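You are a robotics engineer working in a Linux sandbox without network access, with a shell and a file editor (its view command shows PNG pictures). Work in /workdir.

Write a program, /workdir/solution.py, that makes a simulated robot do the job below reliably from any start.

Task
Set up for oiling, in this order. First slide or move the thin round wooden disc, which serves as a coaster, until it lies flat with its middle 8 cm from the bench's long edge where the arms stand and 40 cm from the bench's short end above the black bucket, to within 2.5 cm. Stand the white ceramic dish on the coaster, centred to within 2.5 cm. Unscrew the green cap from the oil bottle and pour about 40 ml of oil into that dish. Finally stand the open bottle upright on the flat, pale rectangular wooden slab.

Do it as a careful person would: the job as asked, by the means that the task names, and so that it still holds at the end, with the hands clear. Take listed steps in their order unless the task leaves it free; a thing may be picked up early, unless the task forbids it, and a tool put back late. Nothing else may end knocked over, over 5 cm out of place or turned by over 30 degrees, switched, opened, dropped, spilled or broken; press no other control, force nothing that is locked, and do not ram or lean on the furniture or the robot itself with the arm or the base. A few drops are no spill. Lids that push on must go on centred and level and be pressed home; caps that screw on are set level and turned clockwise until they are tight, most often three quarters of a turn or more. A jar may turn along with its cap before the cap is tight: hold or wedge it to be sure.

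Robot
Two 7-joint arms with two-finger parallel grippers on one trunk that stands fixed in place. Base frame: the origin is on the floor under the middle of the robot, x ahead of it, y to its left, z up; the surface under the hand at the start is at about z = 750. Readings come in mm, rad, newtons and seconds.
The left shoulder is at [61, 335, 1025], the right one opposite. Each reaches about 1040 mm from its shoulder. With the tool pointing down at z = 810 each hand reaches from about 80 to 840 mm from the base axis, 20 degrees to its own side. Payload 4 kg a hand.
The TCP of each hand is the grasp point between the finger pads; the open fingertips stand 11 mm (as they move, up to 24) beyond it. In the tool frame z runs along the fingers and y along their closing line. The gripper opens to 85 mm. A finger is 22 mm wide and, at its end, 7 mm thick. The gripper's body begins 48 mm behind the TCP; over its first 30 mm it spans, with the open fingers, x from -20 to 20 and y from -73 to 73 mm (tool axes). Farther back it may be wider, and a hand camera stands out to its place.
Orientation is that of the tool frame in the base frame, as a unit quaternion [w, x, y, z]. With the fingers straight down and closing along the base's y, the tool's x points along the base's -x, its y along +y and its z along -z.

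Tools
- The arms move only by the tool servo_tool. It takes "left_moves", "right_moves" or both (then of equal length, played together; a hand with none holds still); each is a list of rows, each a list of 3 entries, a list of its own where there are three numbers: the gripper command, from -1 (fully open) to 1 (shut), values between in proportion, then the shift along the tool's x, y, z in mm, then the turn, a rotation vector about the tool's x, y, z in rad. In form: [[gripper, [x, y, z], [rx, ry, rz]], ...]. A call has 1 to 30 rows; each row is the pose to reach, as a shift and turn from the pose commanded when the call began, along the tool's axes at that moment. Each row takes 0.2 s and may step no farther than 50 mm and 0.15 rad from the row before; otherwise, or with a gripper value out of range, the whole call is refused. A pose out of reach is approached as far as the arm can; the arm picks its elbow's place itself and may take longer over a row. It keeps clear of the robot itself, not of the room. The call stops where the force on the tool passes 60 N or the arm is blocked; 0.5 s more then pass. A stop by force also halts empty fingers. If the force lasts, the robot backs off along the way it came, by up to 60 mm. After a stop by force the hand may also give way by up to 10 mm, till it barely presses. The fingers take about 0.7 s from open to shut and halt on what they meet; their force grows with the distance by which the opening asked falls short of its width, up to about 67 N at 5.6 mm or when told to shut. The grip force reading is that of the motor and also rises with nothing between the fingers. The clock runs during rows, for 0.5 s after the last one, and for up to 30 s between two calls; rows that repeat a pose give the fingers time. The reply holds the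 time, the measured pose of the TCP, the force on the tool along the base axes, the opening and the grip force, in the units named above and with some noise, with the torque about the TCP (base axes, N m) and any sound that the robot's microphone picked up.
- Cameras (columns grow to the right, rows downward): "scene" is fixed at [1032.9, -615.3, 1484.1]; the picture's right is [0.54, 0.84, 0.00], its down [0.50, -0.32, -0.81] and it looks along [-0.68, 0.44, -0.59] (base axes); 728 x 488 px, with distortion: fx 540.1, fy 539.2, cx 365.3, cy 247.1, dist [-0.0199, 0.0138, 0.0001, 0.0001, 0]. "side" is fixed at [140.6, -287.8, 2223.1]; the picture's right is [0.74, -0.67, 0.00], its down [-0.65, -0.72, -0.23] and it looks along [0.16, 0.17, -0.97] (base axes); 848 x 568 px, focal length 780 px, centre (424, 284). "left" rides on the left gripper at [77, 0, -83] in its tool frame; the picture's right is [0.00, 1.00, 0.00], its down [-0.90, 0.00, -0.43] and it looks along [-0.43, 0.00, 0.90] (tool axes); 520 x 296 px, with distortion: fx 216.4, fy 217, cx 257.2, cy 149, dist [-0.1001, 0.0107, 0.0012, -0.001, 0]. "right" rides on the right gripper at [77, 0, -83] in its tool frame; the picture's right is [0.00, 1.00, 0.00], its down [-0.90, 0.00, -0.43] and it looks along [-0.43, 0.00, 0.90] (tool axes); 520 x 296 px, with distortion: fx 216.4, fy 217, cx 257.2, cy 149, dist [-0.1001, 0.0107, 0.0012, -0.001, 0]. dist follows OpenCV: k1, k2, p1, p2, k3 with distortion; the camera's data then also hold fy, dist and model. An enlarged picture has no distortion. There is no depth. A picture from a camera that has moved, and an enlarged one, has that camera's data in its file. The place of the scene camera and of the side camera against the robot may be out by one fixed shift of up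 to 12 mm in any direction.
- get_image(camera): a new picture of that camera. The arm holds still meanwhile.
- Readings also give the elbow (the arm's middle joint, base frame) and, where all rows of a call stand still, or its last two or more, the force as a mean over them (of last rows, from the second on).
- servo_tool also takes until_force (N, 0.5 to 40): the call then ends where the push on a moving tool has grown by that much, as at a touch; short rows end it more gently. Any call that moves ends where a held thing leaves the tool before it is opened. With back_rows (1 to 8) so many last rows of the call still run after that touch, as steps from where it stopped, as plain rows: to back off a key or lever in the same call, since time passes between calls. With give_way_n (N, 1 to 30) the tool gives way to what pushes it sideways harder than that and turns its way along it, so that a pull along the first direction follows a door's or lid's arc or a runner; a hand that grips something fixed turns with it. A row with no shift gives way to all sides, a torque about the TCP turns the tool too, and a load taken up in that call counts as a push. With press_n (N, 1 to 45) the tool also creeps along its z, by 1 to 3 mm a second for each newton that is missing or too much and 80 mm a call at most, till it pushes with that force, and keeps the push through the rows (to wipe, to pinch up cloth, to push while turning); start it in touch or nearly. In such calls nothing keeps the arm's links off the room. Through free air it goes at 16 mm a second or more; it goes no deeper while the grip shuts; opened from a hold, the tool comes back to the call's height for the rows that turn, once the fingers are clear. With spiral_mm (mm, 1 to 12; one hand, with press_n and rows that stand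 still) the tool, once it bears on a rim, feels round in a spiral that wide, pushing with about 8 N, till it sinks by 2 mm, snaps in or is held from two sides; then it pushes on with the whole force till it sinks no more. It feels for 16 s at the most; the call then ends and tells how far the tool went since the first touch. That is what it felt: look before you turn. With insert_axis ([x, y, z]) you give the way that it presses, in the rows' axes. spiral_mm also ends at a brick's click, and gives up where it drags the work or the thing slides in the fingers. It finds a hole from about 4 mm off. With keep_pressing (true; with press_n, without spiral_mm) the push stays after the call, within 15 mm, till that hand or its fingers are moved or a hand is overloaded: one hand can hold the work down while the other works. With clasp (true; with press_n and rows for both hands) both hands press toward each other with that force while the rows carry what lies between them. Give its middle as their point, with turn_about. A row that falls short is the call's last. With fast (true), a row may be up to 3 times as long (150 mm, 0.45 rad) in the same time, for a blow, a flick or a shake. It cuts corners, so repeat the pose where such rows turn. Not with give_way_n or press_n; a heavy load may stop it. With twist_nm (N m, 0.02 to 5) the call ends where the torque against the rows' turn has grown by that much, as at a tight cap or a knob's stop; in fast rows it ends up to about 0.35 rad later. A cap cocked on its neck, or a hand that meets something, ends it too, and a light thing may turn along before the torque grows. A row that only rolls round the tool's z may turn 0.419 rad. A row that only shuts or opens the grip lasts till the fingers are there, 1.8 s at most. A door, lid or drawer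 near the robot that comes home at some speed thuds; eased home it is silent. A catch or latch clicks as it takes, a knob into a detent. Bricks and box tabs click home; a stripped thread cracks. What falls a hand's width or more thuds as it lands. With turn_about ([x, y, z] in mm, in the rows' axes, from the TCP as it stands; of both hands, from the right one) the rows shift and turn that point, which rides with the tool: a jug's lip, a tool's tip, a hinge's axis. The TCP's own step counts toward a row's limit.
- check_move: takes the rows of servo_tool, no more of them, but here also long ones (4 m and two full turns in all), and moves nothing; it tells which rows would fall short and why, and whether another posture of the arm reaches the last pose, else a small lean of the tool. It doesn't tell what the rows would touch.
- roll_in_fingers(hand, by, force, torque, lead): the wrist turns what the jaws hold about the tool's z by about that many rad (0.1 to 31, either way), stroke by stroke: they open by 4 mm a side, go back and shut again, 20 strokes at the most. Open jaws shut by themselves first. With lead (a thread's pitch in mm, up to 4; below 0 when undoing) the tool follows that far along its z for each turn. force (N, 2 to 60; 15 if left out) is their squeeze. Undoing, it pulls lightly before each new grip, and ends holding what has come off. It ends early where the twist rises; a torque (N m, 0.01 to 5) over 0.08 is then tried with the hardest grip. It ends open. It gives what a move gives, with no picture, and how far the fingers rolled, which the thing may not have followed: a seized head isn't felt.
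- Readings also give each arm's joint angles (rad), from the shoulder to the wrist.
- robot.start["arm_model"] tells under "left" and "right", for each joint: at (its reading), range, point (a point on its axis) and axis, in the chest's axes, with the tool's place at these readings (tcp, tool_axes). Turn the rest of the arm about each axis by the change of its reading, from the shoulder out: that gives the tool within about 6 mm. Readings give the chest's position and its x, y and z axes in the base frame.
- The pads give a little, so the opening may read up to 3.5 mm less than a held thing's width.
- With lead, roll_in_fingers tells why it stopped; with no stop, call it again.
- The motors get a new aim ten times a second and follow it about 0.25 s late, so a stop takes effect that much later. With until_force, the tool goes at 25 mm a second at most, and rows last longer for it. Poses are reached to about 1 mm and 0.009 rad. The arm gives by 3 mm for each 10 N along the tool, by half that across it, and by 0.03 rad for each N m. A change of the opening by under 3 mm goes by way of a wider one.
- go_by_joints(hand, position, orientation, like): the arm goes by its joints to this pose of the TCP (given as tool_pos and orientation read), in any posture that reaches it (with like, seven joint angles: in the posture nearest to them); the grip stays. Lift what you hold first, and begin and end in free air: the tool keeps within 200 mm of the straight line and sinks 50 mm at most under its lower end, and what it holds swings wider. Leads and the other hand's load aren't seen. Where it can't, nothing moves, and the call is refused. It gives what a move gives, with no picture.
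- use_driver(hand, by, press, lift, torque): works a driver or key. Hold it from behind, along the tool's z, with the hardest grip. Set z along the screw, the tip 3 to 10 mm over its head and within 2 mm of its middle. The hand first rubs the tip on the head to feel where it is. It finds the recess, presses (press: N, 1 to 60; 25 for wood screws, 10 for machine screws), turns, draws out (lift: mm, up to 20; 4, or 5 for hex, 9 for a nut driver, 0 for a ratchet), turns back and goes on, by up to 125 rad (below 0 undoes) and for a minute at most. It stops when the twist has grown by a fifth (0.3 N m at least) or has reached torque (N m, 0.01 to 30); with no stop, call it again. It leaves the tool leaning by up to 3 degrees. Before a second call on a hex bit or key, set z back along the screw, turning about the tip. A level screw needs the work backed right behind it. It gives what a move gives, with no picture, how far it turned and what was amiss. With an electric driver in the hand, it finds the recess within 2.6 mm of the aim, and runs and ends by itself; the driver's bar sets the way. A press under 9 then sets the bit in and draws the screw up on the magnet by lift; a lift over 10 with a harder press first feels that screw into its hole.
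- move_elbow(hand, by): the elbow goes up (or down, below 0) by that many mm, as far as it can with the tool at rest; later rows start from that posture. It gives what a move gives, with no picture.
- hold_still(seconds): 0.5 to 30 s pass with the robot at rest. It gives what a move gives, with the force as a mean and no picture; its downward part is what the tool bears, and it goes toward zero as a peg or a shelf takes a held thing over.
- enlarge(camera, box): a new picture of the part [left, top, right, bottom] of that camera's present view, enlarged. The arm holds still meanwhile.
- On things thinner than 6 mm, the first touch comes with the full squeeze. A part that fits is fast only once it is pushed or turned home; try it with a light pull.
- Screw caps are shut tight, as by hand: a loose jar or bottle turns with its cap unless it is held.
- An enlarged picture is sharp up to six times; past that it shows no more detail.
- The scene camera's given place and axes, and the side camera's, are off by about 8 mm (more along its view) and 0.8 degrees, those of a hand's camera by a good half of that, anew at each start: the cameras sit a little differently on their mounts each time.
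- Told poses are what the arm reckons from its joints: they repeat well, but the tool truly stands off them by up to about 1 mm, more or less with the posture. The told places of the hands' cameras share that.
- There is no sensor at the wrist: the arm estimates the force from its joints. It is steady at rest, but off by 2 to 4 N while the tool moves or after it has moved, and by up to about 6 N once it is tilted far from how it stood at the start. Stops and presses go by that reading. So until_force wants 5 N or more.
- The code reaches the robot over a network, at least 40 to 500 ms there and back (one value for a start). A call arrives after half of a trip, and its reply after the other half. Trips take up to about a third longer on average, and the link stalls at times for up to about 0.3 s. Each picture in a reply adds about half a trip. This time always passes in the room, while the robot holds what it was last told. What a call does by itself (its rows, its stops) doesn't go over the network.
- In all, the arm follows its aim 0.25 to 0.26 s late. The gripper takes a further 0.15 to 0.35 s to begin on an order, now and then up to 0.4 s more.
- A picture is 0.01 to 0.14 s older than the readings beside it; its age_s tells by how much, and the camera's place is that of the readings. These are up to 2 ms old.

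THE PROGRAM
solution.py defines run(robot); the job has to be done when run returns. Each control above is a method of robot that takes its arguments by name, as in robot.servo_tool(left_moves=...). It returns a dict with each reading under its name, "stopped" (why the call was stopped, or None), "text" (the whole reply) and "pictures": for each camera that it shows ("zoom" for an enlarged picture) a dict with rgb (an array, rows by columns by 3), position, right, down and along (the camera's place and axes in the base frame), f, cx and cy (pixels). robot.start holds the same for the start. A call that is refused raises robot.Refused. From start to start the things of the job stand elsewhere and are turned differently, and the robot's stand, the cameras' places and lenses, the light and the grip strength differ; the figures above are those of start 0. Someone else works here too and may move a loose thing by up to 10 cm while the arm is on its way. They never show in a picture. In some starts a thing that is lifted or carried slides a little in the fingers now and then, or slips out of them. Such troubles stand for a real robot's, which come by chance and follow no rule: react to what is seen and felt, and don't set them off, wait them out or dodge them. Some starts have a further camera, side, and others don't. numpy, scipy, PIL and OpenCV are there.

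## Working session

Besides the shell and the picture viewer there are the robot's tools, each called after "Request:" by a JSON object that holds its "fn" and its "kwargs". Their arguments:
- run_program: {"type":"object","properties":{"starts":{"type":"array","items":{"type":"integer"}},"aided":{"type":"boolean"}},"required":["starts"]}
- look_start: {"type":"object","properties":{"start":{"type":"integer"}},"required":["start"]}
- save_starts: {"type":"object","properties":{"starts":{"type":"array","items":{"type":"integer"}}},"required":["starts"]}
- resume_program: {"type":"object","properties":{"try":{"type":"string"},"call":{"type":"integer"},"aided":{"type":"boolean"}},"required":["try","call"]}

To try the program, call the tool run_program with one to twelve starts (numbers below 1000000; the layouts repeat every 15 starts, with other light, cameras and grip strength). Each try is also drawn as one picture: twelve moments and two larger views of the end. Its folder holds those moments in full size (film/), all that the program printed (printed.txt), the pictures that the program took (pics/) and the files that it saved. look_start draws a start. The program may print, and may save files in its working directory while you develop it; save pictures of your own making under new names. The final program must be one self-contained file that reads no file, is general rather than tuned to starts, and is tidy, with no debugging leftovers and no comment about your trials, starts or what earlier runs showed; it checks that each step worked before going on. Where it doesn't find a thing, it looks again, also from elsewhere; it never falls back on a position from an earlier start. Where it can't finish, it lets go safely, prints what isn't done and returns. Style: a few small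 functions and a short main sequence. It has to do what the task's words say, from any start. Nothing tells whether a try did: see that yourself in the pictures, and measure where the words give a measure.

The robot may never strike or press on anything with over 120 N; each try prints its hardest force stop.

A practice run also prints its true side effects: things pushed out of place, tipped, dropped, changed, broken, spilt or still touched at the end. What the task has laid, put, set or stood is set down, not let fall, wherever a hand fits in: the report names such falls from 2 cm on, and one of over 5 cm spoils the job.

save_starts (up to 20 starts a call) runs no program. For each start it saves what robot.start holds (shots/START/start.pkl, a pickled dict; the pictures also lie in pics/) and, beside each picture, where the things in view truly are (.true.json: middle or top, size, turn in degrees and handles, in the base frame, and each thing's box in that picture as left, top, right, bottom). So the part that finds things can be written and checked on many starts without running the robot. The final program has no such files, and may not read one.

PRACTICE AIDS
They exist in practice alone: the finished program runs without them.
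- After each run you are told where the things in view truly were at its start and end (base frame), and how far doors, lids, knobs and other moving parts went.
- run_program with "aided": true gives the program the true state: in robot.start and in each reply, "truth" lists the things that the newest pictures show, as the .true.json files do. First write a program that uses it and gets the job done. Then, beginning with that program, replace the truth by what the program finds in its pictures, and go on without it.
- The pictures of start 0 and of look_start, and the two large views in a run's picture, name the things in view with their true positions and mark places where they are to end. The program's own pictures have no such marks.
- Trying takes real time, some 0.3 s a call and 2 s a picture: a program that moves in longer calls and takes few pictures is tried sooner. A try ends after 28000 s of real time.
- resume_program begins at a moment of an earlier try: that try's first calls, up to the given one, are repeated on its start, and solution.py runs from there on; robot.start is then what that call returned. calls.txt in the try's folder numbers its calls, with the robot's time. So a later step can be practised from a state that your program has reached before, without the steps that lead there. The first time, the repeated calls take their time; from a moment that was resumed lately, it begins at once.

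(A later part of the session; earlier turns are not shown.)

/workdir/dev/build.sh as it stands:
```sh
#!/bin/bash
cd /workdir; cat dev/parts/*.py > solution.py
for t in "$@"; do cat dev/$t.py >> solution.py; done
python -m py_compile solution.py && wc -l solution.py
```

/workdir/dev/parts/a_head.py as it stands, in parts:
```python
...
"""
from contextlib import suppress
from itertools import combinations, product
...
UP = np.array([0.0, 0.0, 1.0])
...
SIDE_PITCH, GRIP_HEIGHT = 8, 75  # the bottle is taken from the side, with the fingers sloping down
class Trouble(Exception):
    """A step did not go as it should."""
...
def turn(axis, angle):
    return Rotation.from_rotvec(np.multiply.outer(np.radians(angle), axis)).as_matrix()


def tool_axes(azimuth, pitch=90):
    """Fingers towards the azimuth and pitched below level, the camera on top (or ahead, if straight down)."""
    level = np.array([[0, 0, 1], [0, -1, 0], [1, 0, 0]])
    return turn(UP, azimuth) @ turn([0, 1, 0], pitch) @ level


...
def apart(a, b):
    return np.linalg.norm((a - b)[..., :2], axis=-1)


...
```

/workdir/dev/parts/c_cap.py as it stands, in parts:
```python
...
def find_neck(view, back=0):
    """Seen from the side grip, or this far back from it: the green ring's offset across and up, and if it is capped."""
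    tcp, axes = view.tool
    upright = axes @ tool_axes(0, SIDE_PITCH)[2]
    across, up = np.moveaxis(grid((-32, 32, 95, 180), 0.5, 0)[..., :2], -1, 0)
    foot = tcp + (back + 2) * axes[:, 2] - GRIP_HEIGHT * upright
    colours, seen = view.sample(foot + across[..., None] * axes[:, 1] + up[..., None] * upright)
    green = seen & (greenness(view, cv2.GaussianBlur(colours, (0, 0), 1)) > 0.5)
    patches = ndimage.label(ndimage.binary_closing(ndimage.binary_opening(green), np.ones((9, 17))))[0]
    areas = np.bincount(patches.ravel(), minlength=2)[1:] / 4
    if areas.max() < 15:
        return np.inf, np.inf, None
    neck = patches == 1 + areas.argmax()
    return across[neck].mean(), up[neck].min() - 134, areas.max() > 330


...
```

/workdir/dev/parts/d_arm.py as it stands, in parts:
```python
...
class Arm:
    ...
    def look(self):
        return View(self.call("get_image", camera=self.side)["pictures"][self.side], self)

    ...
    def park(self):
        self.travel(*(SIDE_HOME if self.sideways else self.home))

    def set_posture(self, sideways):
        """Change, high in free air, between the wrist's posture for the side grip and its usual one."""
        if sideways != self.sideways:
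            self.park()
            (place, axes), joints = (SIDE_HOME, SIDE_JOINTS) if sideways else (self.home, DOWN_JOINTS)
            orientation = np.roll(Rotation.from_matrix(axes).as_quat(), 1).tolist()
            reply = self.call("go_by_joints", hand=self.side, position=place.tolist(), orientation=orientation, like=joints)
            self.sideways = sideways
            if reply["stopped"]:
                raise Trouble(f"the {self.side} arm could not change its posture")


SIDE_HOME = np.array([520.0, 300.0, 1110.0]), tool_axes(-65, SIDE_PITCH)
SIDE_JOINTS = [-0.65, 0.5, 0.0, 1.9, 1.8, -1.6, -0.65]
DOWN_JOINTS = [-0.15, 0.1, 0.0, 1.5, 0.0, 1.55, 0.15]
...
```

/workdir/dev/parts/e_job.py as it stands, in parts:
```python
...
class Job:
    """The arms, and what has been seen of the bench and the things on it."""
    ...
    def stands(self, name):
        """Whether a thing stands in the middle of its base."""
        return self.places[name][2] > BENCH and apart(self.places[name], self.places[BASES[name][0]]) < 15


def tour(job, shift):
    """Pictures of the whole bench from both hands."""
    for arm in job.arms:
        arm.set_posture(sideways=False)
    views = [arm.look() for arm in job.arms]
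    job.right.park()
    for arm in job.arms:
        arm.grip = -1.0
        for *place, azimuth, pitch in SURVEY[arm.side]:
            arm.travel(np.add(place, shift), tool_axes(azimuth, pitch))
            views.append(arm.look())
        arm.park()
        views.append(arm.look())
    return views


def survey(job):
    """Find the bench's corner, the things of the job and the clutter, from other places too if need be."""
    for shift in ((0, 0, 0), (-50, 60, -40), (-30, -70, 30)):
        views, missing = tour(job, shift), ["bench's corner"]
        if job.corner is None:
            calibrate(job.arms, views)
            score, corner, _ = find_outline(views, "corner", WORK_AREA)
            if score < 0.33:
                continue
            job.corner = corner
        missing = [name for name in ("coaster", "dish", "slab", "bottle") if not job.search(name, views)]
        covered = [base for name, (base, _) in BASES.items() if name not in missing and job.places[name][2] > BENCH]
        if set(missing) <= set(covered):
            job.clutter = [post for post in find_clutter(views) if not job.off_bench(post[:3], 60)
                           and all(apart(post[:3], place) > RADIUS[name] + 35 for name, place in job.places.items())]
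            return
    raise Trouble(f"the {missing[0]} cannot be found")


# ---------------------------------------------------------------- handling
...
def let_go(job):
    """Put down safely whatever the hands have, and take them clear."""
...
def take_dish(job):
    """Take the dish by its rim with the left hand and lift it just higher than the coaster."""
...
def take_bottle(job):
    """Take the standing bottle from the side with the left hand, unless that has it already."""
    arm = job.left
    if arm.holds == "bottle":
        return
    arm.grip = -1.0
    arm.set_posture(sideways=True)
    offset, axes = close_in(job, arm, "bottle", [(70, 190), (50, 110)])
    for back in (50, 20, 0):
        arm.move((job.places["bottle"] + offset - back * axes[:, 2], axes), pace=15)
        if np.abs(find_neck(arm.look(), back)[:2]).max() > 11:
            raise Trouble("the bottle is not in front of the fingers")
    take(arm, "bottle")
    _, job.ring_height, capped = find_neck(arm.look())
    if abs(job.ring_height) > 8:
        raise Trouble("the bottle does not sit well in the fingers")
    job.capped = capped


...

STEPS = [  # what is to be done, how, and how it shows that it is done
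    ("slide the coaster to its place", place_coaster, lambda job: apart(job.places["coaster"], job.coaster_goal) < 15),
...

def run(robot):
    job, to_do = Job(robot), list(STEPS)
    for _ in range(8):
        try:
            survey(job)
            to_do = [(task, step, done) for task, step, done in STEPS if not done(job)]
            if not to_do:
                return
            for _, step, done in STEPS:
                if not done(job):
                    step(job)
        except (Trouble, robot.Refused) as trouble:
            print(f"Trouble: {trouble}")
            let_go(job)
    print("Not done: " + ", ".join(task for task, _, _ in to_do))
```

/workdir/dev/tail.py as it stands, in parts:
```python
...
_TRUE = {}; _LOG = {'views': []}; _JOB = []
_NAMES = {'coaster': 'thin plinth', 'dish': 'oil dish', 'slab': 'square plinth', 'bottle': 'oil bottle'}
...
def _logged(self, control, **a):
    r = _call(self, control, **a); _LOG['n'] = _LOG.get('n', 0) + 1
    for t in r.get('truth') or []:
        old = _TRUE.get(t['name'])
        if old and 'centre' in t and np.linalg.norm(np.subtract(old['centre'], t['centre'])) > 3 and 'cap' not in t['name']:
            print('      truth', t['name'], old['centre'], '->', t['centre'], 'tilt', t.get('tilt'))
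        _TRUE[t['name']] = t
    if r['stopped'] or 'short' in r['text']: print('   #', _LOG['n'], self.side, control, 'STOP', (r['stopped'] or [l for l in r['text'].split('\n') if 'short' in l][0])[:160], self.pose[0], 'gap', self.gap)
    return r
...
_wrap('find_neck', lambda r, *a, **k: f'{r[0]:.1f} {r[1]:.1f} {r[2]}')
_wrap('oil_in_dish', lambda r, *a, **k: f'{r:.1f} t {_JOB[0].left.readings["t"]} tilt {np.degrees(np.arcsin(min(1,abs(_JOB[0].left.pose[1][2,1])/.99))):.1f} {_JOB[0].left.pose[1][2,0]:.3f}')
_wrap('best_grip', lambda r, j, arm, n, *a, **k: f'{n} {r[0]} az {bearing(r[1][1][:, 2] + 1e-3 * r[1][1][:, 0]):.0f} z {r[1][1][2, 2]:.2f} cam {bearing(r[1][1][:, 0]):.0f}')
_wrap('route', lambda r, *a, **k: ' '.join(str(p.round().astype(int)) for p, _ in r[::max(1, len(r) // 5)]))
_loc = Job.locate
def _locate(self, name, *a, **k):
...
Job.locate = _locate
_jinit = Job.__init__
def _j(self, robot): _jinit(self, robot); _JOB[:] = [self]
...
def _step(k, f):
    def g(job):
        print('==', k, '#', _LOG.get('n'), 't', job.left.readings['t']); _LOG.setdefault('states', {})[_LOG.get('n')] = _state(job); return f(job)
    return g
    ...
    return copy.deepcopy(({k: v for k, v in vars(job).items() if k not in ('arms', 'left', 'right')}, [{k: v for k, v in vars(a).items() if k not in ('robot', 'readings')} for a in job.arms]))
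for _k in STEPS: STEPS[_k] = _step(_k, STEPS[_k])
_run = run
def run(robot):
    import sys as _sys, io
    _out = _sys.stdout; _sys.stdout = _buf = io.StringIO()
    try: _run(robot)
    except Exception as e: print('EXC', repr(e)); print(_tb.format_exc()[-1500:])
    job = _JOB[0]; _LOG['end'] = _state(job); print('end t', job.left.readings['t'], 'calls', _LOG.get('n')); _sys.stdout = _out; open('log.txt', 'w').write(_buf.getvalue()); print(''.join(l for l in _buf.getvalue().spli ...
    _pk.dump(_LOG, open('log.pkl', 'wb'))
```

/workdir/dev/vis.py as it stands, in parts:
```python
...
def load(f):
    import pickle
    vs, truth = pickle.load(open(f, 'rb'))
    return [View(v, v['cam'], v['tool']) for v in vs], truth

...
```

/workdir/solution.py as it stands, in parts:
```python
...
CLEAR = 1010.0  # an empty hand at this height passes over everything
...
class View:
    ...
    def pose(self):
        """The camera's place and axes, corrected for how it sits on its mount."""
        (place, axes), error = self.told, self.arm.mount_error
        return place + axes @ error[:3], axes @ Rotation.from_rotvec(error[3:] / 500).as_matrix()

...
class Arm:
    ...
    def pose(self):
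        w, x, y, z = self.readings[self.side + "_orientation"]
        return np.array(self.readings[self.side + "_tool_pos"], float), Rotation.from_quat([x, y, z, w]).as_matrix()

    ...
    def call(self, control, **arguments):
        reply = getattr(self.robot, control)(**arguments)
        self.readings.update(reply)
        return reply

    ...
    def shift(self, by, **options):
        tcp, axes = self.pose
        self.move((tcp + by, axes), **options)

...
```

```bash
cd /workdir && python - <<'EOF'
p='dev/parts/c_cap.py'; s=open(p).read()
s=s.replace("- 134, areas.max() > 330","- 134, bool(areas.max() > 330)"); open(p,'w').write(s)
p='dev/parts/e_job.py'; s=open(p).read()
s=s.replace('''            return
    raise Trouble(f"the {missing[0]} cannot be found")
''','''            return True
    print("Not found: " + ", ".join(missing))
    return False
''')
s=s[:s.index('def run(robot)')]+'''def run(robot):
    job, to_do = Job(robot), list(STEPS)
    for _ in range(8):
        try:
            if not survey(job):
                break
            to_do = [step for step in STEPS if not step.is_done(job)]
            if not to_do:
                return
            while to_do:
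                to_do[0].do(job)
                to_do = [step for step in STEPS if not step.is_done(job) and step != to_do[0]]
        except (Trouble, robot.Refused) as trouble:
            print(f"Trouble: {trouble}")
            let_go(job)
    print("Not done: " + ", ".join(step.task for step in to_do))
'''
s=s.replace('''            while to_do:
                to_do[0].do(job)
                to_do = [step for step in STEPS if not step.is_done(job) and step != to_do[0]]
''','''            for step in STEPS:
                if not step.is_done(job):
                    step.do(job)
                    to_do = [step for step in STEPS if not step.is_done(job)]
''')
old=s[s.index('STEPS = ['):s.index('def run(robot)')]
s=s.replace(old,'''Step = namedtuple("Step", "task do is_done")
STEPS = [
    Step("slide the coaster into place", place_coaster, lambda job: apart(job.places["coaster"], job.coaster_goal) < 15),
    Step("stand the dish on the coaster", place_dish, lambda job: job.stands("dish")),
    Step("unscrew the cap", unscrew_cap, lambda job: not job.capped),
    Step("pour the oil", pour_oil, lambda job: job.oil >= DOSE_ML - 10),
    Step("stand the bottle on the slab", place_bottle, lambda job: job.stands("bottle")),
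]


''')
open(p,'w').write(s)
p='dev/parts/a_head.py'; s=open(p).read()
s=s.replace('from contextlib','from collections import namedtuple\nfrom contextlib'); open(p,'w').write(s)

p='dev/tail.py'; s=open(p).read()
old=s[s.index('_loc = Job.locate'):s.index('_jinit =')]
s=s.replace(old,'''def _meth(name):
    f = getattr(Job, name)
    def g(self, n, *a, **k):
        r = f(self, n, *a, **k); t = _TRUE.get(_NAMES[n])
        print('    ', name, n, np.round(r, 1), 'err', t and n in self.places and (self.places[n] - t['centre'])[:2]); return r
    setattr(Job, name, g)
_meth('search'); _meth('check')
''')
s=s.replace("for _k in STEPS: STEPS[_k] = _step(_k, STEPS[_k])","STEPS = [s._replace(do=_step(s.task, s.do)) for s in STEPS]\nsurvey = _step('survey', survey); let_go = _step('let go', let_go)")
s=s.replace("tilt {np.degrees(np.arcsin(min(1,abs(_JOB[0].left.pose[1][2,1])/.99))):.1f} {_JOB[0].left.pose[1][2,0]:.3f}","tilt {np.degrees(np.arccos((_JOB[0].left.pose[1] @ tool_axes(0, SIDE_PITCH)[2])[2])):.1f}")
s=s.replace("('EXC', 'Trouble', 'Not done', 'end t', '!')","('EXC', 'Trouble', 'Not ', 'end t', '!')")
s=s.replace("    try: _run(robot)\n","    try:\n        _before(robot); _run(robot); print('! oil', round(_JOB[0].oil, 1)); _after(_JOB[0])\n")
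s+='''
def _before(robot): pass
def _after(job): pass
'''
open(p,'w').write(s)
open('dev/spill.py','w').write('''
def _before(robot):
    global DOSE_ML
    DOSE_ML = [32, 36, 40, 44, 48][int(abs(robot.start['left_tool_pos'][0]) * 10) % 5]; print('! dose', DOSE_ML)
_cb = check_bottle
def check_bottle(job):
    try: _cb(job)
    except Trouble as t:
        if job.left.pose[1][2, 0] > 0.8: raise
        print('   (would be trouble)', t)
def _after(job):
    print('! truth', [(k[:9], t['centre'], t.get('tilt')) for k, t in _TRUE.items() if k in _NAMES.values()], 't', job.left.readings['t'])
    if job.oil < 5: return
    arm = job.left; take_dish(job); arm.shift(300 * UP)
    tcp, axes = arm.pose
    for az in (0, 90, 180, -90):
        try:
            arm.call('go_by_joints', hand='left', position=[600, 200, 1350], orientation=np.roll(Rotation.from_matrix(tool_axes(0, -60) @ turn(UP, az)).as_quat(), 1).tolist()); break
        except Exception as e: print('refused', e)
    arm.call('hold_still', seconds=5)
''')
EOF
dev/build.sh tail spill; grep -n "_wrap('oil" solution.py
```

```text
1082 solution.py
1029:_wrap('oil_in_dish', lambda r, *a, **k: f'{r:.1f} t {_JOB[0].left.readings["t"]} tilt {np.degrees(np.arccos((_JOB[0].left.pose[1] @ tool_axes(0, SIDE_PITCH)[2])[2])):.1f}')
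```

Request:
{"fn": "run_program", "kwargs": {"starts": [11,14,2,3], "aided": true}}

```text
start 11: the program ran to its end; ended at 43 s after 21 calls; force stops 0; side effects: none; picture: runs/014_start11/film.png
truly, at the start (base frame, mm): thin plinth middle [470.0, -213.0, 765.0], turned 166.0 degrees; carving bench top [710.0, -300.0, 750.0], turned -90.0 degrees; oil dish middle [941.0, 253.0, 771.0], turned -180.0 degrees; oil bottle middle [434.0, 316.0, 829.0], turned 160.0 degrees; square plinth middle [755.0, 143.0, 762.0], turned 135.0 degrees; oil bottle cap middle [434.0, 316.0, 903.0], turned 160.0 degrees
truly, at the end (base frame, mm): thin plinth middle [470.0, -213.0, 765.0], turned 166.0 degrees; carving bench top [710.0, -300.0, 750.0], turned -90.0 degrees; oil dish middle [941.0, 253.0, 771.0], turned -180.0 degrees; oil bottle middle [434.0, 316.0, 829.0], turned 160.0 degrees; square plinth middle [755.0, 143.0, 762.0], turned 135.0 degrees; oil bottle cap middle [434.0, 316.0, 903.0], turned 160.0 degrees
! dose 36
EXC UFuncTypeError(<ufunc 'multiply'>, 'same_kind', dtype('float64'), dtype('bool'), 2)
end t 42.8 calls 21

start 14: the program ran to its end; ended at 45 s after 21 calls; force stops 0; side effects: none; picture: runs/014_start14/film.png
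truly, at the start (base frame, mm): thin plinth middle [345.0, -258.0, 765.0], turned -131.0 degrees; carving bench top [610.0, -350.0, 750.0], turned -90.0 degrees; oil dish middle [578.0, 75.0, 771.0], turned 74.0 degrees; oil bottle middle [350.0, 235.0, 829.0], turned 64.0 degrees; square plinth middle [589.0, -159.0, 762.0], turned -36.0 degrees; oil bottle cap middle [350.0, 235.0, 903.0], turned 64.0 degrees; pale torso blank middle [764.0, -241.0, 782.0], turned 96.0 degrees; sanding block middle [620.0, -420.0, 766.0], turned -82.0 degrees; wax cake middle [590.0, 210.0, 759.0], turned -90.0 degrees; small torso blank middle [811.0, -89.0, 778.0], turned 74.0 degrees; sandpaper sheet middle [740.0, -430.0, 750.0], its own corners [[698.0, -386.0, 750.0], [684.0, -454.0, 750.0], [782.0, -475.0, 750.0], [796.0, -406.0, 750.0]], 100% lying open
truly, at the end (base frame, mm): thin plinth middle [345.0, -258.0, 765.0], turned -131.0 degrees; carving bench top [610.0, -350.0, 750.0], turned -90.0 degrees; oil dish middle [578.0, 75.0, 771.0], turned 74.0 degrees; oil bottle middle [350.0, 235.0, 829.0], turned 64.0 degrees; square plinth middle [589.0, -159.0, 762.0], turned -36.0 degrees; oil bottle cap middle [350.0, 235.0, 903.0], turned 64.0 degrees; sanding block middle [620.0, -420.0, 766.0], turned -82.0 degrees; wax cake middle [590.0, 210.0, 759.0], turned -90.0 degrees
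! dose 32
EXC UFuncTypeError(<ufunc 'multiply'>, 'same_kind', dtype('float64'), dtype('bool'), 2)
end t 44.6 calls 21

start 2: the program ran to its end; ended at 38 s after 21 calls; force stops 0; side effects: none; picture: runs/014_start2/film.png
truly, at the start (base frame, mm): thin plinth middle [482.0, -348.0, 765.0], turned -108.0 degrees; carving bench top [660.0, -250.0, 750.0], turned -90.0 degrees; oil dish middle [744.0, 277.0, 771.0], turned -95.0 degrees; oil bottle middle [378.0, 198.0, 829.0], turned -177.0 degrees; square plinth middle [652.0, -146.0, 762.0], turned -64.0 degrees; oil bottle cap middle [378.0, 198.0, 903.0], turned -177.0 degrees; sanding block middle [670.0, -320.0, 766.0], turned -82.0 degrees; pale torso blank middle [814.0, -141.0, 782.0], turned 96.0 degrees; sandpaper sheet middle [790.0, -330.0, 750.0], its own corners [[748.0, -286.0, 750.0], [734.0, -354.0, 750.0], [832.0, -375.0, 750.0], [846.0, -306.0, 750.0]], 100% lying open; pencil middle [700.0, -490.0, 754.0], turned -76.0 degrees
truly, at the end (base frame, mm): thin plinth middle [482.0, -348.0, 765.0], turned -108.0 degrees; carving bench top [660.0, -250.0, 750.0], turned -90.0 degrees; oil dish middle [744.0, 277.0, 771.0], turned -95.0 degrees; oil bottle middle [378.0, 198.0, 829.0], turned -177.0 degrees; square plinth middle [652.0, -146.0, 762.0], turned -64.0 degrees; oil bottle cap middle [378.0, 198.0, 903.0], turned -177.0 degrees; wax cake middle [640.0, 310.0, 759.0], turned -90.0 degrees
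! dose 32
EXC UFuncTypeError(<ufunc 'multiply'>, 'same_kind', dtype('float64'), dtype('bool'), 2)
end t 37.7 calls 21

start 3: the program ran to its end; ended at 128 s after 82 calls; force stops 0; side effects: none; picture: runs/014_start3/film.png
truly, at the start (base frame, mm): thin plinth middle [530.0, -105.0, 765.0], turned -165.0 degrees; carving bench top [660.0, -250.0, 750.0], turned -90.0 degrees; oil dish middle [701.0, 76.0, 771.0], turned -34.0 degrees; oil bottle middle [409.0, 370.0, 829.0], turned -91.0 degrees; square plinth middle [535.0, 63.0, 762.0], turned 66.0 degrees; oil bottle cap middle [409.0, 370.0, 903.0], turned -91.0 degrees; wax cake middle [640.0, 310.0, 759.0], turned -90.0 degrees; sanding block middle [670.0, -320.0, 766.0], turned -82.0 degrees; pale torso blank middle [814.0, -141.0, 782.0], turned 96.0 degrees
truly, at the end (base frame, mm): thin plinth middle [530.0, -105.0, 765.0], turned -165.0 degrees; carving bench top [660.0, -250.0, 750.0], turned -90.0 degrees; oil dish middle [701.0, 76.0, 771.0], turned -34.0 degrees; oil bottle middle [409.0, 370.0, 829.0], turned -91.0 degrees; square plinth middle [535.0, 63.0, 762.0], turned 66.0 degrees; oil bottle cap middle [409.0, 370.0, 903.0], turned -91.0 degrees; wax cake middle [640.0, 310.0, 759.0], turned -90.0 degrees
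! dose 36
Trouble: the left hand did not get to its place: it fell short
Trouble: the left hand did not get to its place: it fell short
Trouble: the left hand did not get to its place: it fell short
Trouble: the left hand did not get to its place: it fell short
Trouble: the left hand did not get to its place: it fell short
Trouble: the left hand did not get to its place: it fell short
Trouble: the left hand did not get to its place: it fell short
Trouble: the left hand did not get to its place: it fell short
Not done: slide the coaster into place, stand the dish on the coaster, unscrew the cap, pour the oil, stand the bottle on the slab
! oil 0.0
! truth [('thin plin', [530.0, -105.0, 765.0], 0), ('oil dish', [701.0, 76.0, 771.0], 0), ('oil bottl', [409.0, 370.0, 829.0], 0), ('square pl', [535.0, 63.0, 762.0], 0)] t 127.9
end t 127.9 calls 82
```

```bash
cd /workdir && tail -25 runs/014_start11/log.txt | cut -c1-200; head -30 runs/014_start3/log.txt | cut -c1-300; head -12 runs/014_start3/calls.txt
```

```text
! dose 36
== survey # None t 0.0
   # 21 find_outline corner 0.49 [360.7 377.3 750. ] 0
   # 21 find_outline coaster 0.61 [ 469.6 -213.7  750. ] 0
EXC UFuncTypeError(<ufunc 'multiply'>, 'same_kind', dtype('float64'), dtype('bool'), 2)
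print('==', k, '#', _LOG.get('n'), 't', job.left.readings['t']); _LOG.setdefault('states', {})[_LOG.get('n')] = _state(job); return f(job)
                                                                                                                                        ~^^^^^
  File "solution.py", line 659, in survey
    missing = [name for name in ("coaster", "dish", "slab", "bottle") if not job.search(name, views)]
                                                                             ~~~~~~~~~~^^^^^^^^^^^^^
  File "solution.py", line 1036, in g
    print('    ', name, n, np.round(r, 1), 'err', t and n in self.places and (self.places[n] - t['centre'])[:2]); return r
                           ~~~~~~~~^^^^^^
    return _wrapfunc(a, 'round', decimals=decimals, out=out)
    return _wrapit(obj, method, *args, **kwds)
    result = getattr(arr, method)(*args, **kwds)
numpy._core._exceptions._UFuncOutputCastingError: Cannot cast ufunc 'multiply' output from dtype('float64') to dtype('bool') with casting rule 'same_kind'

end t 42.8 calls 21
! dose 36
== survey # None t 0.0
   # 6 left servo_tool STOP left hand out of reach, approached as far as the arm can: row 9 (row 9: joint 1 at its end (1 is at the shoulder); short by 4.0 mm and 0.035 rad) [ 466.3   65.6 1124.1] gap 85.1
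Trouble: the left hand did not get to its place: it fell short
== let go # 6 t 15.5
   # 11 left servo_tool STOP left hand out of reach, approached as far as the arm can: row 1 (row 1: joint 1 at its end (1 is at the shoulder); short by 7.0 mm and 0.017 rad) [ 467.5   66.6 1131.8] gap 45.1
== survey # 12 t 25.3
   # 16 left servo_tool STOP left hand out of reach, approached as far as the arm can: row 15 (row 15: joint 1 at its end (1 is at the shoulder); short by 15.0 mm and 0.087 rad) [ 459.2   66.4 1131.4] gap 85.1
Trouble: the left hand did not get to its place: it fell short
== let go # 16 t 31.2
   # 21 left servo_tool STOP left hand out of reach, approached as far as the arm can: row 1 (row 1: joint 1 at its end (1 is at the shoulder); short by 10.0 mm and 0.0 rad) [ 459.9   68.2 1136.9] gap 45.1
== survey # 22 t 40.4
   # 26 left servo_tool STOP left hand out of reach, approached as far as the arm can: row 15 (row 15: joint 1 at its end (1 is at the shoulder); short by 16.0 mm and 0.105 rad) [ 458.9   67.  1129.5] gap 85.1
Trouble: the left hand did not get to its place: it fell short
== let go # 26 t 46.1
   # 31 left servo_tool STOP left hand out of reach, approached as far as the arm can: row 1 (row 1: joint 1 at its end (1 is at the shoulder); short by 7.0 mm and 0.0 rad) [ 460.2   67.8 1135. ] gap 45.1
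== survey # 32 t 55.0
   # 36 left servo_tool STOP left hand out of reach, approached as far as the arm can: row 15 (row 15: joint 1 at its end (1 is at the shoulder); short by 16.0 mm and 0.105 rad) [ 458.4   67.1 1129.3] gap 85.1
Trouble: the left hand did not get to its place: it fell short
== let go # 36 t 60.7
   # 41 left servo_tool STOP left hand out of reach, approached as far as the arm can: row 1 (row 1: joint 1 at its end (1 is at the shoulder); short by 7.0 mm and 0.017 rad) [ 459.5   69.2 1137.7] gap 45.1
== survey # 42 t 69.5
   # 46 left servo_tool STOP left hand out of reach, approached as far as the arm can: row 15 (row 15: joint 1 at its end (1 is at the shoulder); short by 15.0 mm and 0.087 rad) [ 459.5   66.6 1130.6] gap 85.1
Trouble: the left hand did not get to its place: it fell short
== let go # 46 t 75.0
   # 51 left servo_tool STOP left hand out of reach, approached as far as the arm can: row 1 (row 1: joint 1 at its end (1 is at the shoulder); short by 7.0 mm and 0.017 rad) [ 460.6   68.1 1138.7] gap 45.1
== survey # 52 t 83.8
   # 56 left servo_tool STOP left hand out of reach, approached as far as the arm can: row 15 (row 15: joint 1 at its end (1 is at the shoulder); short by 16.0 mm and 0.105 rad) [ 457.7   66.5 1128.5] gap 85.1
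Trouble: the left hand did not get to its place: it fell short
== let go # 56 t 89.8
1 0.1 s get_image
2 0.3 s get_image
3 5.3 s servo_tool
4 7.9 s servo_tool
5 12.9 s servo_tool
6 15.5 s servo_tool
7 17.1 s servo_tool
8 18.7 s servo_tool
9 20.1 s servo_tool
10 21.5 s servo_tool
11 22.3 s servo_tool
12 25.3 s servo_tool
```

```bash
cd /workdir && ls shots | tr '\n' ' '; python - <<'EOF'
import pickle,glob,numpy as np
np.set_printoptions(precision=2,suppress=True,linewidth=200)
for k in sorted(int(f.split('/')[1]) for f in glob.glob('shots/*/start.pkl')):
    s=pickle.load(open(f'shots/{k}/start.pkl','rb'))
    print(k,np.array(s['left_tool_pos']).round(),np.array(s['left_joint angles']),np.array(s['right_tool_pos']).round(),np.array(s['right_joint angles']),np.array(s['chest position']))
for side in ('left','right'):
    for k,v in s['arm_model'][side].items(): print(side,k,v)
EOF
cat runs/010_start3/printed.txt | cut -c1-250 | head -30; ls dev
```

```text
0 1 10 11 12 13 14 15 16 17 18 19 2 3 4 5 6 7 8 9 0 [ 447.  109. 1077.] [ 0.22  0.36 -0.44  1.35  0.15  1.46  2.49] [ 408. -213. 1109.] [-0.6   0.35 -1.29  1.49  0.33  1.55  2.46] [  -0.2   -0.  1025. ]
1 [ 482.  251. 1061.] [-0.11  0.32 -0.42  1.45  0.13  1.4   2.83] [ 414. -201. 1106.] [-0.47  0.31 -1.11  1.48  0.27  1.52  2.51] [   0.    -0.  1024.6]
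2 [ 390.  244. 1134.] [-0.12  0.08 -0.41  1.5   0.03  1.57  2.85] [ 506. -198. 1040.] [-0.31  0.58 -1.04  1.37  0.5   1.46  2.43] [   0.1    0.  1024.9]
3 [ 451.  305. 1093.] [ 2.26 -0.73  1.36  1.52  0.72  1.75  2.33] [ 450.  -96. 1062.] [ 0.27  0.38 -0.4   1.37  0.15  1.42  2.47] [  -0.2   -0.  1024.7]
4 [ 429.  334. 1063.] [ 2.14 -0.77  1.29  1.67  0.74  1.69  2.31] [ 437. -143. 1052.] [-0.06  0.36 -0.73  1.5   0.24  1.38  2.45] [  -0.1    0.  1024.8]
5 [ 429.  166. 1089.] [ 0.04  0.26 -0.49  1.46  0.12  1.46  2.6 ] [ 493. -229. 1055.] [-0.29  0.44 -0.8   1.41  0.31  1.43  2.63] [   0.1   -0.  1024.8]
6 [ 413.  202. 1074.] [ 0.01  0.18 -0.41  1.58  0.07  1.39  2.72] [ 429. -167. 1143.] [-0.06  0.27 -0.66  1.29  0.17  1.64  2.57] [   0.     0.  1024.7]
7 [ 487.  240. 1065.] [-0.21  0.36 -0.6   1.42  0.21  1.42  2.75] [ 509. -190. 1052.] [-0.17  0.5  -0.78  1.33  0.35  1.45  2.55] [   0.     0.1 1024.8]
8 [ 485.  349. 1067.] [-0.83  0.68 -1.49  1.44  0.68  1.62  2.55] [ 437. -143. 1104.] [ 0.07  0.3  -0.56  1.36  0.16  1.52  2.53] [   0.1    0.3 1024.8]
9 [ 419.  188. 1119.] [-0.47  0.41 -1.29  1.41  0.39  1.61  2.37] [ 422. -183. 1077.] [-0.15  0.26 -0.71  1.52  0.17  1.42  2.58] [   0.1    0.1 1024.7]
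10 [ 429.  166. 1129.] [-0.2   0.32 -0.89  1.33  0.25  1.61  2.49] [ 468. -277. 1083.] [-0.66  0.52 -1.3   1.44  0.5   1.55  2.53] [  -0.1   -0.  1024.7]
11 [ 387.  249. 1140.] [-0.04  0.07 -0.3   1.5   0.02  1.58  2.88] [ 374.  -44. 1119.] [ 0.71  0.27 -0.04  1.31  0.01  1.56  2.4 ] [   0.    -0.1 1024.9]
12 [ 429.  165. 1144.] [ 0.14  0.24 -0.39  1.29  0.09  1.63  2.63] [ 492. -232. 1049.] [-0.41  0.51 -1.04  1.43  0.44  1.45  2.52] [   0.1    0.2 1024.7]
13 [ 437.  143. 1079.] [ 0.07  0.31 -0.54  1.43  0.16  1.45  2.53] [ 432. -158. 1058.] [-0.1   0.33 -0.74  1.52  0.22  1.38  2.49] [   0.1    0.  1024.7]
14 [ 414.  200. 1101.] [-0.04  0.18 -0.48  1.5   0.08  1.48  2.71] [ 509. -191. 1045.] [-0.2   0.52 -0.84  1.35  0.38  1.44  2.52] [   0.     0.  1024.8]
15 [ 440.  134. 1105.] [ 0.13  0.31 -0.5   1.34  0.15  1.53  2.53] [ 471. -272. 1071.] [-0.66  0.6  -1.41  1.46  0.59  1.57  2.43] [   0.1    0.1 1024.9]
16 [ 395.  235. 1116.] [ 0.04  0.09 -0.26  1.54  0.02  1.51  2.84] [ 494. -226. 1064.] [-0.25  0.42 -0.76  1.38  0.29  1.45  2.65] [   0.2    0.2 1024.8]
17 [ 417.  194. 1131.] [ 0.06  0.18 -0.37  1.4   0.07  1.58  2.71] [ 440. -133. 1088.] [ 0.06  0.34 -0.6   1.38  0.19  1.48  2.49] [  -0.2    0.1 1024.8]
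18 [ 463.  284. 1087.] [-0.24  0.26 -0.46  1.45  0.12  1.46  2.92] [ 375.  -28. 1105.] [ 0.76  0.29 -0.    1.32  0.    1.53  2.38] [   0.    -0.  1024.8]
19 [ 364.  282. 1146.] [-1.7  -0.36 -1.3   1.53 -0.35  1.7  -2.77] [ 438. -143. 1114.] [ 0.05  0.31 -0.58  1.33  0.17  1.55  2.52] [  -0.2   -0.1 1024.9]
left at [-1.69838, -0.3639, -1.29783, 1.53013, -0.35099, 1.70187, -2.76966]
left range [[-3.05433, 3.05433], [-2.19911, 2.19911], [-3.05433, 3.05433], [0.03491, 2.53073], [-3.05433, 3.05433], [-2.04204, 2.04204], [-3.05433, 3.05433]]
left point [[60.0, 330.0, -128.4], [54.7, 329.3, 0.0], [57.9, 254.2, 196.6], [69.8, 174.5, 391.0], [264.9, 243.6, 416.7], [362.9, 281.3, 430.9], [363.3, 281.7, 263.5]]
left axis [[0.0, 0.0, -1.0], [-0.9919, -0.1272, 0.0], [0.0453, -0.353, 0.9345], [-0.3818, 0.8583, 0.3427], [0.9242, 0.3577, 0.1338], [-0.3612, 0.9325, 0.0021], [0.0022, 0.0032, -1.0]]
left slides [False, False, False, False, False, False, False]
left tcp [363.6, 282.1, 121.4]
left tool_axes [[-1.0, 0.0024, -0.0022], [0.0024, 1.0, 0.0032], [0.0022, 0.0032, -1.0]]
right at [0.05184, 0.3077, -0.58119, 1.3268, 0.1672, 1.55404, 2.52444]
right range [[-3.05433, 3.05433], [-2.19911, 2.19911], [-3.05433, 3.05433], [0.03491, 2.53073], [-3.05433, 3.05433], [-2.04204, 2.04204], [-3.05433, 3.05433]]
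right point [[60.0, -330.0, -128.4], [60.3, -335.4, 0.0], [124.2, -338.4, 200.5], [184.3, -330.0, 402.1], [351.0, -204.8, 399.9], [437.5, -143.6, 398.3], [437.6, -143.4, 230.8]]
right axis [[0.0, 0.0, 1.0], [-0.0519, 0.9987, 0.0], [-0.3025, -0.0157, -0.953], [-0.5659, 0.8076, 0.1663], [-0.8174, -0.5759, 0.0154], [-0.576, 0.8175, -0.0001], [-0.0012, -0.0007, 1.0]]
right slides [False, False, False, False, False, False, False]
right tcp [437.8, -143.3, 88.8]
right tool_axes [[-1.0, 0.0034, -0.0012], [0.0034, 1.0, 0.0007], [0.0012, 0.0007, -1.0]]
__pycache__
build.sh
lib.py
mont.py
offline.py
parts
spill.py
tail.py
vis.py
```

```bash
cd /workdir && python - <<'EOF'
p='dev/parts/d_arm.py'; s=open(p).read()
old=s[s.index('    def set_posture'):s.index('SIDE_HOME = np')]
s=s.replace(old,'''    def set_posture(self, sideways):
        """Go by the joints, high in free air, to the arm's usual posture or to that for the side grip."""
        if self.pose[0][2] < CLEAR:
            self.shift((CLEAR - self.pose[0][2]) * UP)
        (place, axes), joints = (SIDE_HOME, SIDE_JOINTS) if sideways else (self.home, DOWN_JOINTS)
        turned = np.roll(Rotation.from_matrix(axes).as_quat(), 1).tolist()
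        if self.call("go_by_joints", hand=self.side, position=place.tolist(), orientation=turned, like=joints)["stopped"]:
            raise Trouble(f"the {self.side} arm could not change its posture")
        self.sideways = sideways


''')
open(p,'w').write(s)
p='dev/parts/e_job.py'; s=open(p).read()
s=s.replace('''    for arm in job.arms:
        arm.set_posture(sideways=False)
    views = [arm.look() for arm in job.arms]
    job.right.park()
''','''    views = [arm.look() for arm in job.arms if not arm.sideways]
    for arm in job.arms:
        arm.set_posture(sideways=False)
''')
s=s.replace('''    arm.set_posture(sideways=True)
''','''    if not arm.sideways:
        arm.set_posture(sideways=True)
''')
open(p,'w').write(s)
p='dev/tail.py'; s=open(p).read()
s=s.replace("np.round(r, 1), 'err'","round(float(r), 1), 'err'")
s=s.replace("    if r['stopped'] or 'short'","    if control == 'go_by_joints': print('   #', _LOG['n'], 'joints', self.side, r[self.side + '_joint angles'], 't', r['t'])\n    if r['stopped'] or 'short'")
open(p,'w').write(s)
EOF
dev/build.sh tail spill
```

```text
1082 solution.py
```

Request:
{"fn": "run_program", "kwargs": {"starts": [11,14,19,3], "aided": true}}

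```text
start 11: the program ran to its end; ended at 447 s after 234 calls; force stops 0; side effects: oil dish is still touched; picture: runs/015_start11/film.png
truly, at the start (base frame, mm): thin plinth middle [470.0, -213.0, 765.0], turned 166.0 degrees; carving bench top [710.0, -300.0, 750.0], turned -90.0 degrees; oil dish middle [941.0, 253.0, 771.0], turned -180.0 degrees; oil bottle middle [434.0, 316.0, 829.0], turned 160.0 degrees; square plinth middle [755.0, 143.0, 762.0], turned 135.0 degrees; oil bottle cap middle [434.0, 316.0, 903.0], turned 160.0 degrees
truly, at the end (base frame, mm): thin plinth middle [443.0, -27.0, 765.0], turned 166.0 degrees; carving bench top [710.0, -300.0, 750.0], turned -90.0 degrees; oil dish middle [441.0, -34.0, 1115.0], turned 163.0 degrees; oil bottle middle [753.0, 142.0, 854.0], turned 156.0 degrees; square plinth middle [755.0, 143.0, 762.0], turned 135.0 degrees; oil bottle cap middle [598.0, 28.0, 758.0], turned -99.0 degrees
! dose 36
! oil 43.9
! truth [('thin plin', [443.0, -27.0, 765.0], 0), ('oil dish', [445.0, -32.0, 801.0], 0), ('oil bottl', [753.0, 142.0, 854.0], 0), ('square pl', [755.0, 143.0, 762.0], 0)] t 411.8
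end t 446.9 calls 230

start 14: the program ran to its end; ended at 963 s after 479 calls; force stops 0; side effects: oil dish is still touched; picture: runs/015_start14/film.png
truly, at the start (base frame, mm): thin plinth middle [345.0, -258.0, 765.0], turned -131.0 degrees; carving bench top [610.0, -350.0, 750.0], turned -90.0 degrees; oil dish middle [578.0, 75.0, 771.0], turned 74.0 degrees; oil bottle middle [350.0, 235.0, 829.0], turned 64.0 degrees; square plinth middle [589.0, -159.0, 762.0], turned -36.0 degrees; oil bottle cap middle [350.0, 235.0, 903.0], turned 64.0 degrees; pale torso blank middle [764.0, -241.0, 782.0], turned 96.0 degrees; sanding block middle [620.0, -420.0, 766.0], turned -82.0 degrees; wax cake middle [590.0, 210.0, 759.0], turned -90.0 degrees; small torso blank middle [811.0, -89.0, 778.0], turned 74.0 degrees; sandpaper sheet middle [740.0, -430.0, 750.0], its own corners [[698.0, -386.0, 750.0], [684.0, -454.0, 750.0], [782.0, -475.0, 750.0], [796.0, -406.0, 750.0]], 100% lying open
truly, at the end (base frame, mm): thin plinth middle [340.0, -72.0, 765.0], turned -131.0 degrees; carving bench top [610.0, -350.0, 750.0], turned -90.0 degrees; oil dish middle [339.0, -74.0, 1115.0], turned 35.0 degrees; oil bottle middle [590.0, -160.0, 854.0], turned 71.0 degrees; square plinth middle [589.0, -159.0, 762.0], turned -36.0 degrees; oil bottle cap middle [481.0, 0.0, 758.0], turned 168.0 degrees; sanding block middle [620.0, -420.0, 766.0], turned -82.0 degrees
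! dose 32
Trouble: -0.20215859802081582 is not a number from 0 to 520
Trouble: the left hand did not get to its place: it fell short
Trouble: the left hand did not get to its place: it fell short
! oil 39.5
! truth [('thin plin', [340.0, -72.0, 765.0], 0), ('oil dish', [342.0, -72.0, 801.0], 0), ('oil bottl', [590.0, -160.0, 854.0], 0), ('square pl', [589.0, -159.0, 762.0], 0)] t 929.7
end t 962.9 calls 474

start 19: the program ran to its end; ended at 447 s after 262 calls; force stops 0; side effects: oil dish is still touched; picture: runs/015_start19/film.png
truly, at the start (base frame, mm): thin plinth middle [401.0, -170.0, 765.0], turned -135.0 degrees; carving bench top [660.0, -350.0, 750.0], turned -90.0 degrees; oil dish middle [911.0, 177.0, 771.0], turned 120.0 degrees; oil bottle middle [373.0, 288.0, 829.0], turned -113.0 degrees; square plinth middle [560.0, -4.0, 762.0], turned -166.0 degrees; oil bottle cap middle [373.0, 288.0, 903.0], turned -113.0 degrees
truly, at the end (base frame, mm): thin plinth middle [392.0, -74.0, 765.0], turned -135.0 degrees; carving bench top [660.0, -350.0, 750.0], turned -90.0 degrees; oil dish middle [388.0, -79.0, 1116.0], turned 127.0 degrees; oil bottle middle [559.0, -5.0, 854.0], turned -115.0 degrees; square plinth middle [560.0, -4.0, 762.0], turned -166.0 degrees; oil bottle cap middle [510.0, -123.0, 758.0], turned 145.0 degrees
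! dose 36
Trouble: the bottle has slid in the fingers
! oil 44.7
! truth [('thin plin', [392.0, -74.0, 765.0], 0), ('oil dish', [393.0, -75.0, 801.0], 0), ('oil bottl', [559.0, -5.0, 854.0], 0), ('square pl', [560.0, -4.0, 762.0], 0)] t 415.6
end t 446.5 calls 258

start 3: the program ran to its end; ended at 955 s after 569 calls; force stops 0; side effects: oil dish is still touched; picture: runs/015_start3/film.png
truly, at the start (base frame, mm): thin plinth middle [530.0, -105.0, 765.0], turned -165.0 degrees; carving bench top [660.0, -250.0, 750.0], turned -90.0 degrees; oil dish middle [701.0, 76.0, 771.0], turned -34.0 degrees; oil bottle middle [409.0, 370.0, 829.0], turned -91.0 degrees; square plinth middle [535.0, 63.0, 762.0], turned 66.0 degrees; oil bottle cap middle [409.0, 370.0, 903.0], turned -91.0 degrees; wax cake middle [640.0, 310.0, 759.0], turned -90.0 degrees; sanding block middle [670.0, -320.0, 766.0], turned -82.0 degrees; pale torso blank middle [814.0, -141.0, 782.0], turned 96.0 degrees
truly, at the end (base frame, mm): thin plinth middle [392.0, 29.0, 765.0], turned -166.0 degrees; carving bench top [660.0, -250.0, 750.0], turned -90.0 degrees; oil dish middle [388.0, 26.0, 1114.0], turned -10.0 degrees; oil bottle middle [534.0, 58.0, 854.0], turned -85.0 degrees; square plinth middle [535.0, 63.0, 762.0], turned 66.0 degrees
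! dose 36
Trouble: the left hand did not get to its place: it fell short
Trouble: the left hand did not get to its place: it fell short
Trouble: the left hand did not get to its place: it fell short
Trouble: the left hand did not get to its place: it fell short
Trouble: the left hand did not get to its place: it fell short
Trouble: the left hand did not get to its place: it fell short
Trouble: the left hand did not get to its place: it fell short
Not done: 
! oil 44.7
! truth [('thin plin', [392.0, 29.0, 765.0], 0), ('oil dish', [392.0, 31.0, 801.0], 0), ('oil bottl', [534.0, 58.0, 854.0], 0), ('square pl', [535.0, 63.0, 762.0], 0)] t 933.4
end t 954.5 calls 565
```

```bash
cd /workdir; grep -v "find_outline\|find_green\|  route\| route " runs/015_start11/log.txt | cut -c1-170
```

```text
! dose 36
== survey # None t 0.0
   # 3 joints left [-0.131, 0.068, 0.024, 1.517, -0.005, 1.557, 0.15] t 9.5
   # 4 joints right [-0.019, 0.065, 0.147, 1.522, -0.014, 1.552, 0.164] t 16.9
     search coaster 1.0 err [-0.5 -0.7]
     search dish 1.0 err [-2.3 -0.5]
     search slab 1.0 err [-1.7 -1.4]
     search bottle 1.0 err [ 0.5 -0.7]
== slide the coaster into place # 20 t 47.3
   # 20 best_grip coaster [ 469.5 -213.7  750. ] az 30 z -1.00 cam 30
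     check coaster 0.5 err [-0.1 -0.4]
     check coaster 0.3 err [ 0.1 -0.6]
     check coaster 0.2 err [-0.1 -0.6]
   # 27 right servo_tool STOP stopped in row 7 (right hand): the force on the tool changed by as much as was asked; the commanded pose now lies on the row's line, as far 
     check coaster 0.3 err [ 0.1 -0.5]
      truth thin plinth [470.0, -213.0, 765.0] -> [444.0, -27.0, 765.0] tilt 0
     check coaster 2.5 err [ 0.6 -0.2]
== stand the dish on the coaster # 32 t 82.2
     check coaster 1.5 err [-0.2 -1.5]
   # 35 best_grip dish [938.7 252.5 750. ] az -0 z -0.87 cam -90
     check dish 1.7 err [-3.8  0.3]
     check dish 0.5 err [-4.3  0.5]
     check dish 0.5 err [-4.7  0.8]
     check dish 4.4 err [-2.4  4.6]
      truth oil dish [941.0, 253.0, 771.0] -> [941.0, 251.0, 778.0] tilt 12
      truth oil dish [941.0, 251.0, 778.0] -> [941.0, 251.0, 824.0] tilt 12
   # 45 best_grip dish [442.8 -28.5 795. ] az -10 z -0.94 cam -100
      truth oil dish [941.0, 251.0, 824.0] -> [568.0, 22.0, 818.0] tilt 4
      truth oil dish [568.0, 22.0, 818.0] -> [445.0, -30.0, 815.0] tilt 2
      truth oil dish [445.0, -30.0, 815.0] -> [445.0, -31.0, 801.0] tilt 2
   # 48 left servo_tool STOP stopped in row 8 (left hand): the force on the tool changed by as much as was asked; the commanded pose now lies on the row's line, as far al
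     check dish 2.2 err [-2.2  1.3]
== unscrew the cap # 53 t 129.0
   # 54 joints left [-0.637, 0.513, 0.012, 1.913, 1.819, -1.604, -0.693] t 139.0
   # 54 best_grip bottle [434.5 315.3 750. ] az -70 z -0.14 cam -70
     check bottle 0.4 err [ 0.8 -0.7]
     check bottle 1.2 err [ 0.5 -1.8]
   # 60 find_neck 0.1 2.0 True
   # 62 find_neck -0.5 2.0 True
   # 64 find_neck 0.3 0.0 True
   # 66 find_neck 0.8 0.0 True
   # 66 best_grip bottle [511.  117.6 750. ] az -70 z -0.14 cam -70
      truth oil bottle [434.0, 316.0, 829.0] -> [433.0, 316.0, 860.0] tilt 0
   # 68 find_neck 0.7 0.0 True
      truth oil bottle [434.0, 316.0, 860.0] -> [509.0, 118.0, 854.0] tilt 0
   # 70 find_neck 0.9 -1.0 True
      truth oil bottle [509.0, 119.0, 854.0] -> [510.0, 119.0, 829.0] tilt 0
   # 71 left servo_tool STOP stopped in row 11 (left hand): the force on the tool changed by as much as was asked; the commanded pose now lies on the row's line, as far a
     check bottle 2.8 err [-1.8 -1.3]
   # 76 right roll_in_fingers STOP it has come off its thread and is still held [508.5 117.9 929.3] gap 29.6
   # 78 find_neck 4.5 -0.5 False
   # 83 right servo_tool STOP stopped in row 9 (right hand): the force on the tool changed by as much as was asked; the commanded pose now lies on the row's line, as far 
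== pour the oil # 86 t 223.2
     check dish 4.2 err [-0.2 -2.4]
      truth oil bottle [509.0, 119.0, 829.0] -> [509.0, 119.0, 861.0] tilt 0
   # 91 find_neck 2.2 -0.5 False
      truth oil bottle [509.0, 119.0, 861.0] -> [580.0, -43.0, 878.0] tilt 0
   # 93 find_neck 3.8 -0.5 False
      truth oil bottle [580.0, -43.0, 878.0] -> [526.0, -38.0, 875.0] tilt 55
   # 97 oil_in_dish 0.0 t 240.8 tilt 60.1
   # 99 find_neck 0.7 -1.0 False
   # 101 oil_in_dish 0.0 t 244.1 tilt 63.3
   # 103 find_neck 1.0 -1.0 False
   # 105 oil_in_dish 0.0 t 247.1 tilt 65.8
   # 107 find_neck 0.2 -1.0 False
   # 109 oil_in_dish 0.0 t 250.3 tilt 69.3
   # 111 find_neck 0.7 -1.0 False
   # 113 oil_in_dish 0.0 t 253.3 tilt 71.6
   # 115 find_neck 0.2 -1.0 False
   # 117 oil_in_dish 0.0 t 256.5 tilt 75.1
   # 119 find_neck 1.0 -0.5 False
   # 121 oil_in_dish 0.0 t 259.7 tilt 78.1
   # 123 find_neck 1.0 -0.5 False
   # 125 oil_in_dish 0.0 t 262.9 tilt 80.9
   # 127 find_neck 0.9 -1.0 False
   # 129 oil_in_dish 0.0 t 266.1 tilt 83.9
   # 131 find_neck 0.1 -0.5 False
   # 133 oil_in_dish 9.7 t 269.4 tilt 87.1
   # 135 oil_in_dish 15.6 t 271.1 tilt 87.1
   # 137 oil_in_dish 18.6 t 272.8 tilt 87.1
   # 139 oil_in_dish 19.3 t 274.4 tilt 87.1
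   # 141 find_neck 1.0 0.0 False
   # 143 oil_in_dish 23.6 t 277.4 tilt 87.3
   # 145 oil_in_dish 24.5 t 279.1 tilt 87.3
   # 147 find_neck 1.3 -1.0 False
   # 149 oil_in_dish 27.3 t 282.2 tilt 88.0
   # 151 oil_in_dish 28.6 t 283.9 tilt 88.0
   # 153 find_neck 1.0 -0.5 False
   # 155 oil_in_dish 33.5 t 286.9 tilt 88.5
   # 157 oil_in_dish 33.5 t 288.6 tilt 88.5
   # 159 find_neck 1.1 -0.5 False
   # 161 oil_in_dish 36.9 t 291.7 tilt 89.1
      truth oil bottle [533.0, -39.0, 874.0] -> [547.0, -40.0, 877.0] tilt 33
      truth oil bottle [547.0, -40.0, 877.0] -> [581.0, -43.0, 877.0] tilt 1
   # 165 oil_in_dish 43.9 t 302.4 tilt 0.3
== stand the bottle on the slab # 166 t 305.7
     check slab 1.2 err [-0.7 -2.2]
   # 168 best_grip bottle [754.3 140.8 775. ] az -70 z -0.14 cam -70
   # 170 find_neck 4.0 -0.5 False
      truth oil bottle [581.0, -43.0, 877.0] -> [752.0, 143.0, 870.0] tilt 0
   # 172 find_neck 0.7 0.0 False
      truth oil bottle [752.0, 143.0, 870.0] -> [752.0, 143.0, 854.0] tilt 0
   # 173 left servo_tool STOP stopped in row 8 (left hand): the force on the tool changed by as much as was asked; the commanded pose now lies on the row's line, as far a
     check slab 1.1 err [-1.4 -1.3]
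   # 177 find_neck -5.4 1.5 False
== survey # 179 t 331.8
   # 181 joints left [-0.154, 0.07, -0.005, 1.515, 0.0, 1.557, 0.145] t 342.2
   # 182 joints right [-0.161, 0.07, -0.01, 1.517, 0.0, 1.555, 0.152] t 343.8
     search coaster 1.0 err [-0.5 -0.1]
     search dish 1.0 err [-0.4 -3. ]
     search slab 1.0 err [-1.  -1.1]
     search bottle 0.0 err [ 1.3 -1.2]
   # 201 joints left [-0.131, 0.07, 0.024, 1.515, -0.005, 1.559, 0.154] t 380.3
   # 202 joints right [-0.059, 0.066, 0.096, 1.522, -0.005, 1.552, 0.155] t 381.5
     search coaster 1.0 err [-0.3  0. ]
     search dish 1.0 err [-0.6  0.6]
     search slab 1.0 err [-1.4 -1. ]
     search bottle 1.0 err [0.4 1.3]
! oil 43.9
! truth [('thin plin', [443.0, -27.0, 765.0], 0), ('oil dish', [445.0, -32.0, 801.0], 0), ('oil bottl', [753.0, 142.0, 854.0], 0), ('square pl', [755.0, 143.0, 762.0], 0)
   # 218 best_grip dish [444.4 -31.4 780. ] az -0 z -0.94 cam -90
     check dish 3.4 err [-4.   0.2]
     check dish 0.2 err [-4.1  0. ]
     check dish 0.9 err [-5.  -0.3]
     check dish 5.6 err [-1.2  3.8]
      truth oil dish [445.0, -32.0, 801.0] -> [442.0, -34.0, 802.0] tilt 3
      truth oil dish [442.0, -34.0, 802.0] -> [441.0, -34.0, 816.0] tilt 2
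      truth oil dish [441.0, -34.0, 816.0] -> [441.0, -34.0, 1115.0] tilt 2
refused it found no way there; nothing moved
refused it found no way there; nothing moved
refused it found no way there; nothing moved
refused it found no way there; nothing moved
end t 446.9 calls 230
```

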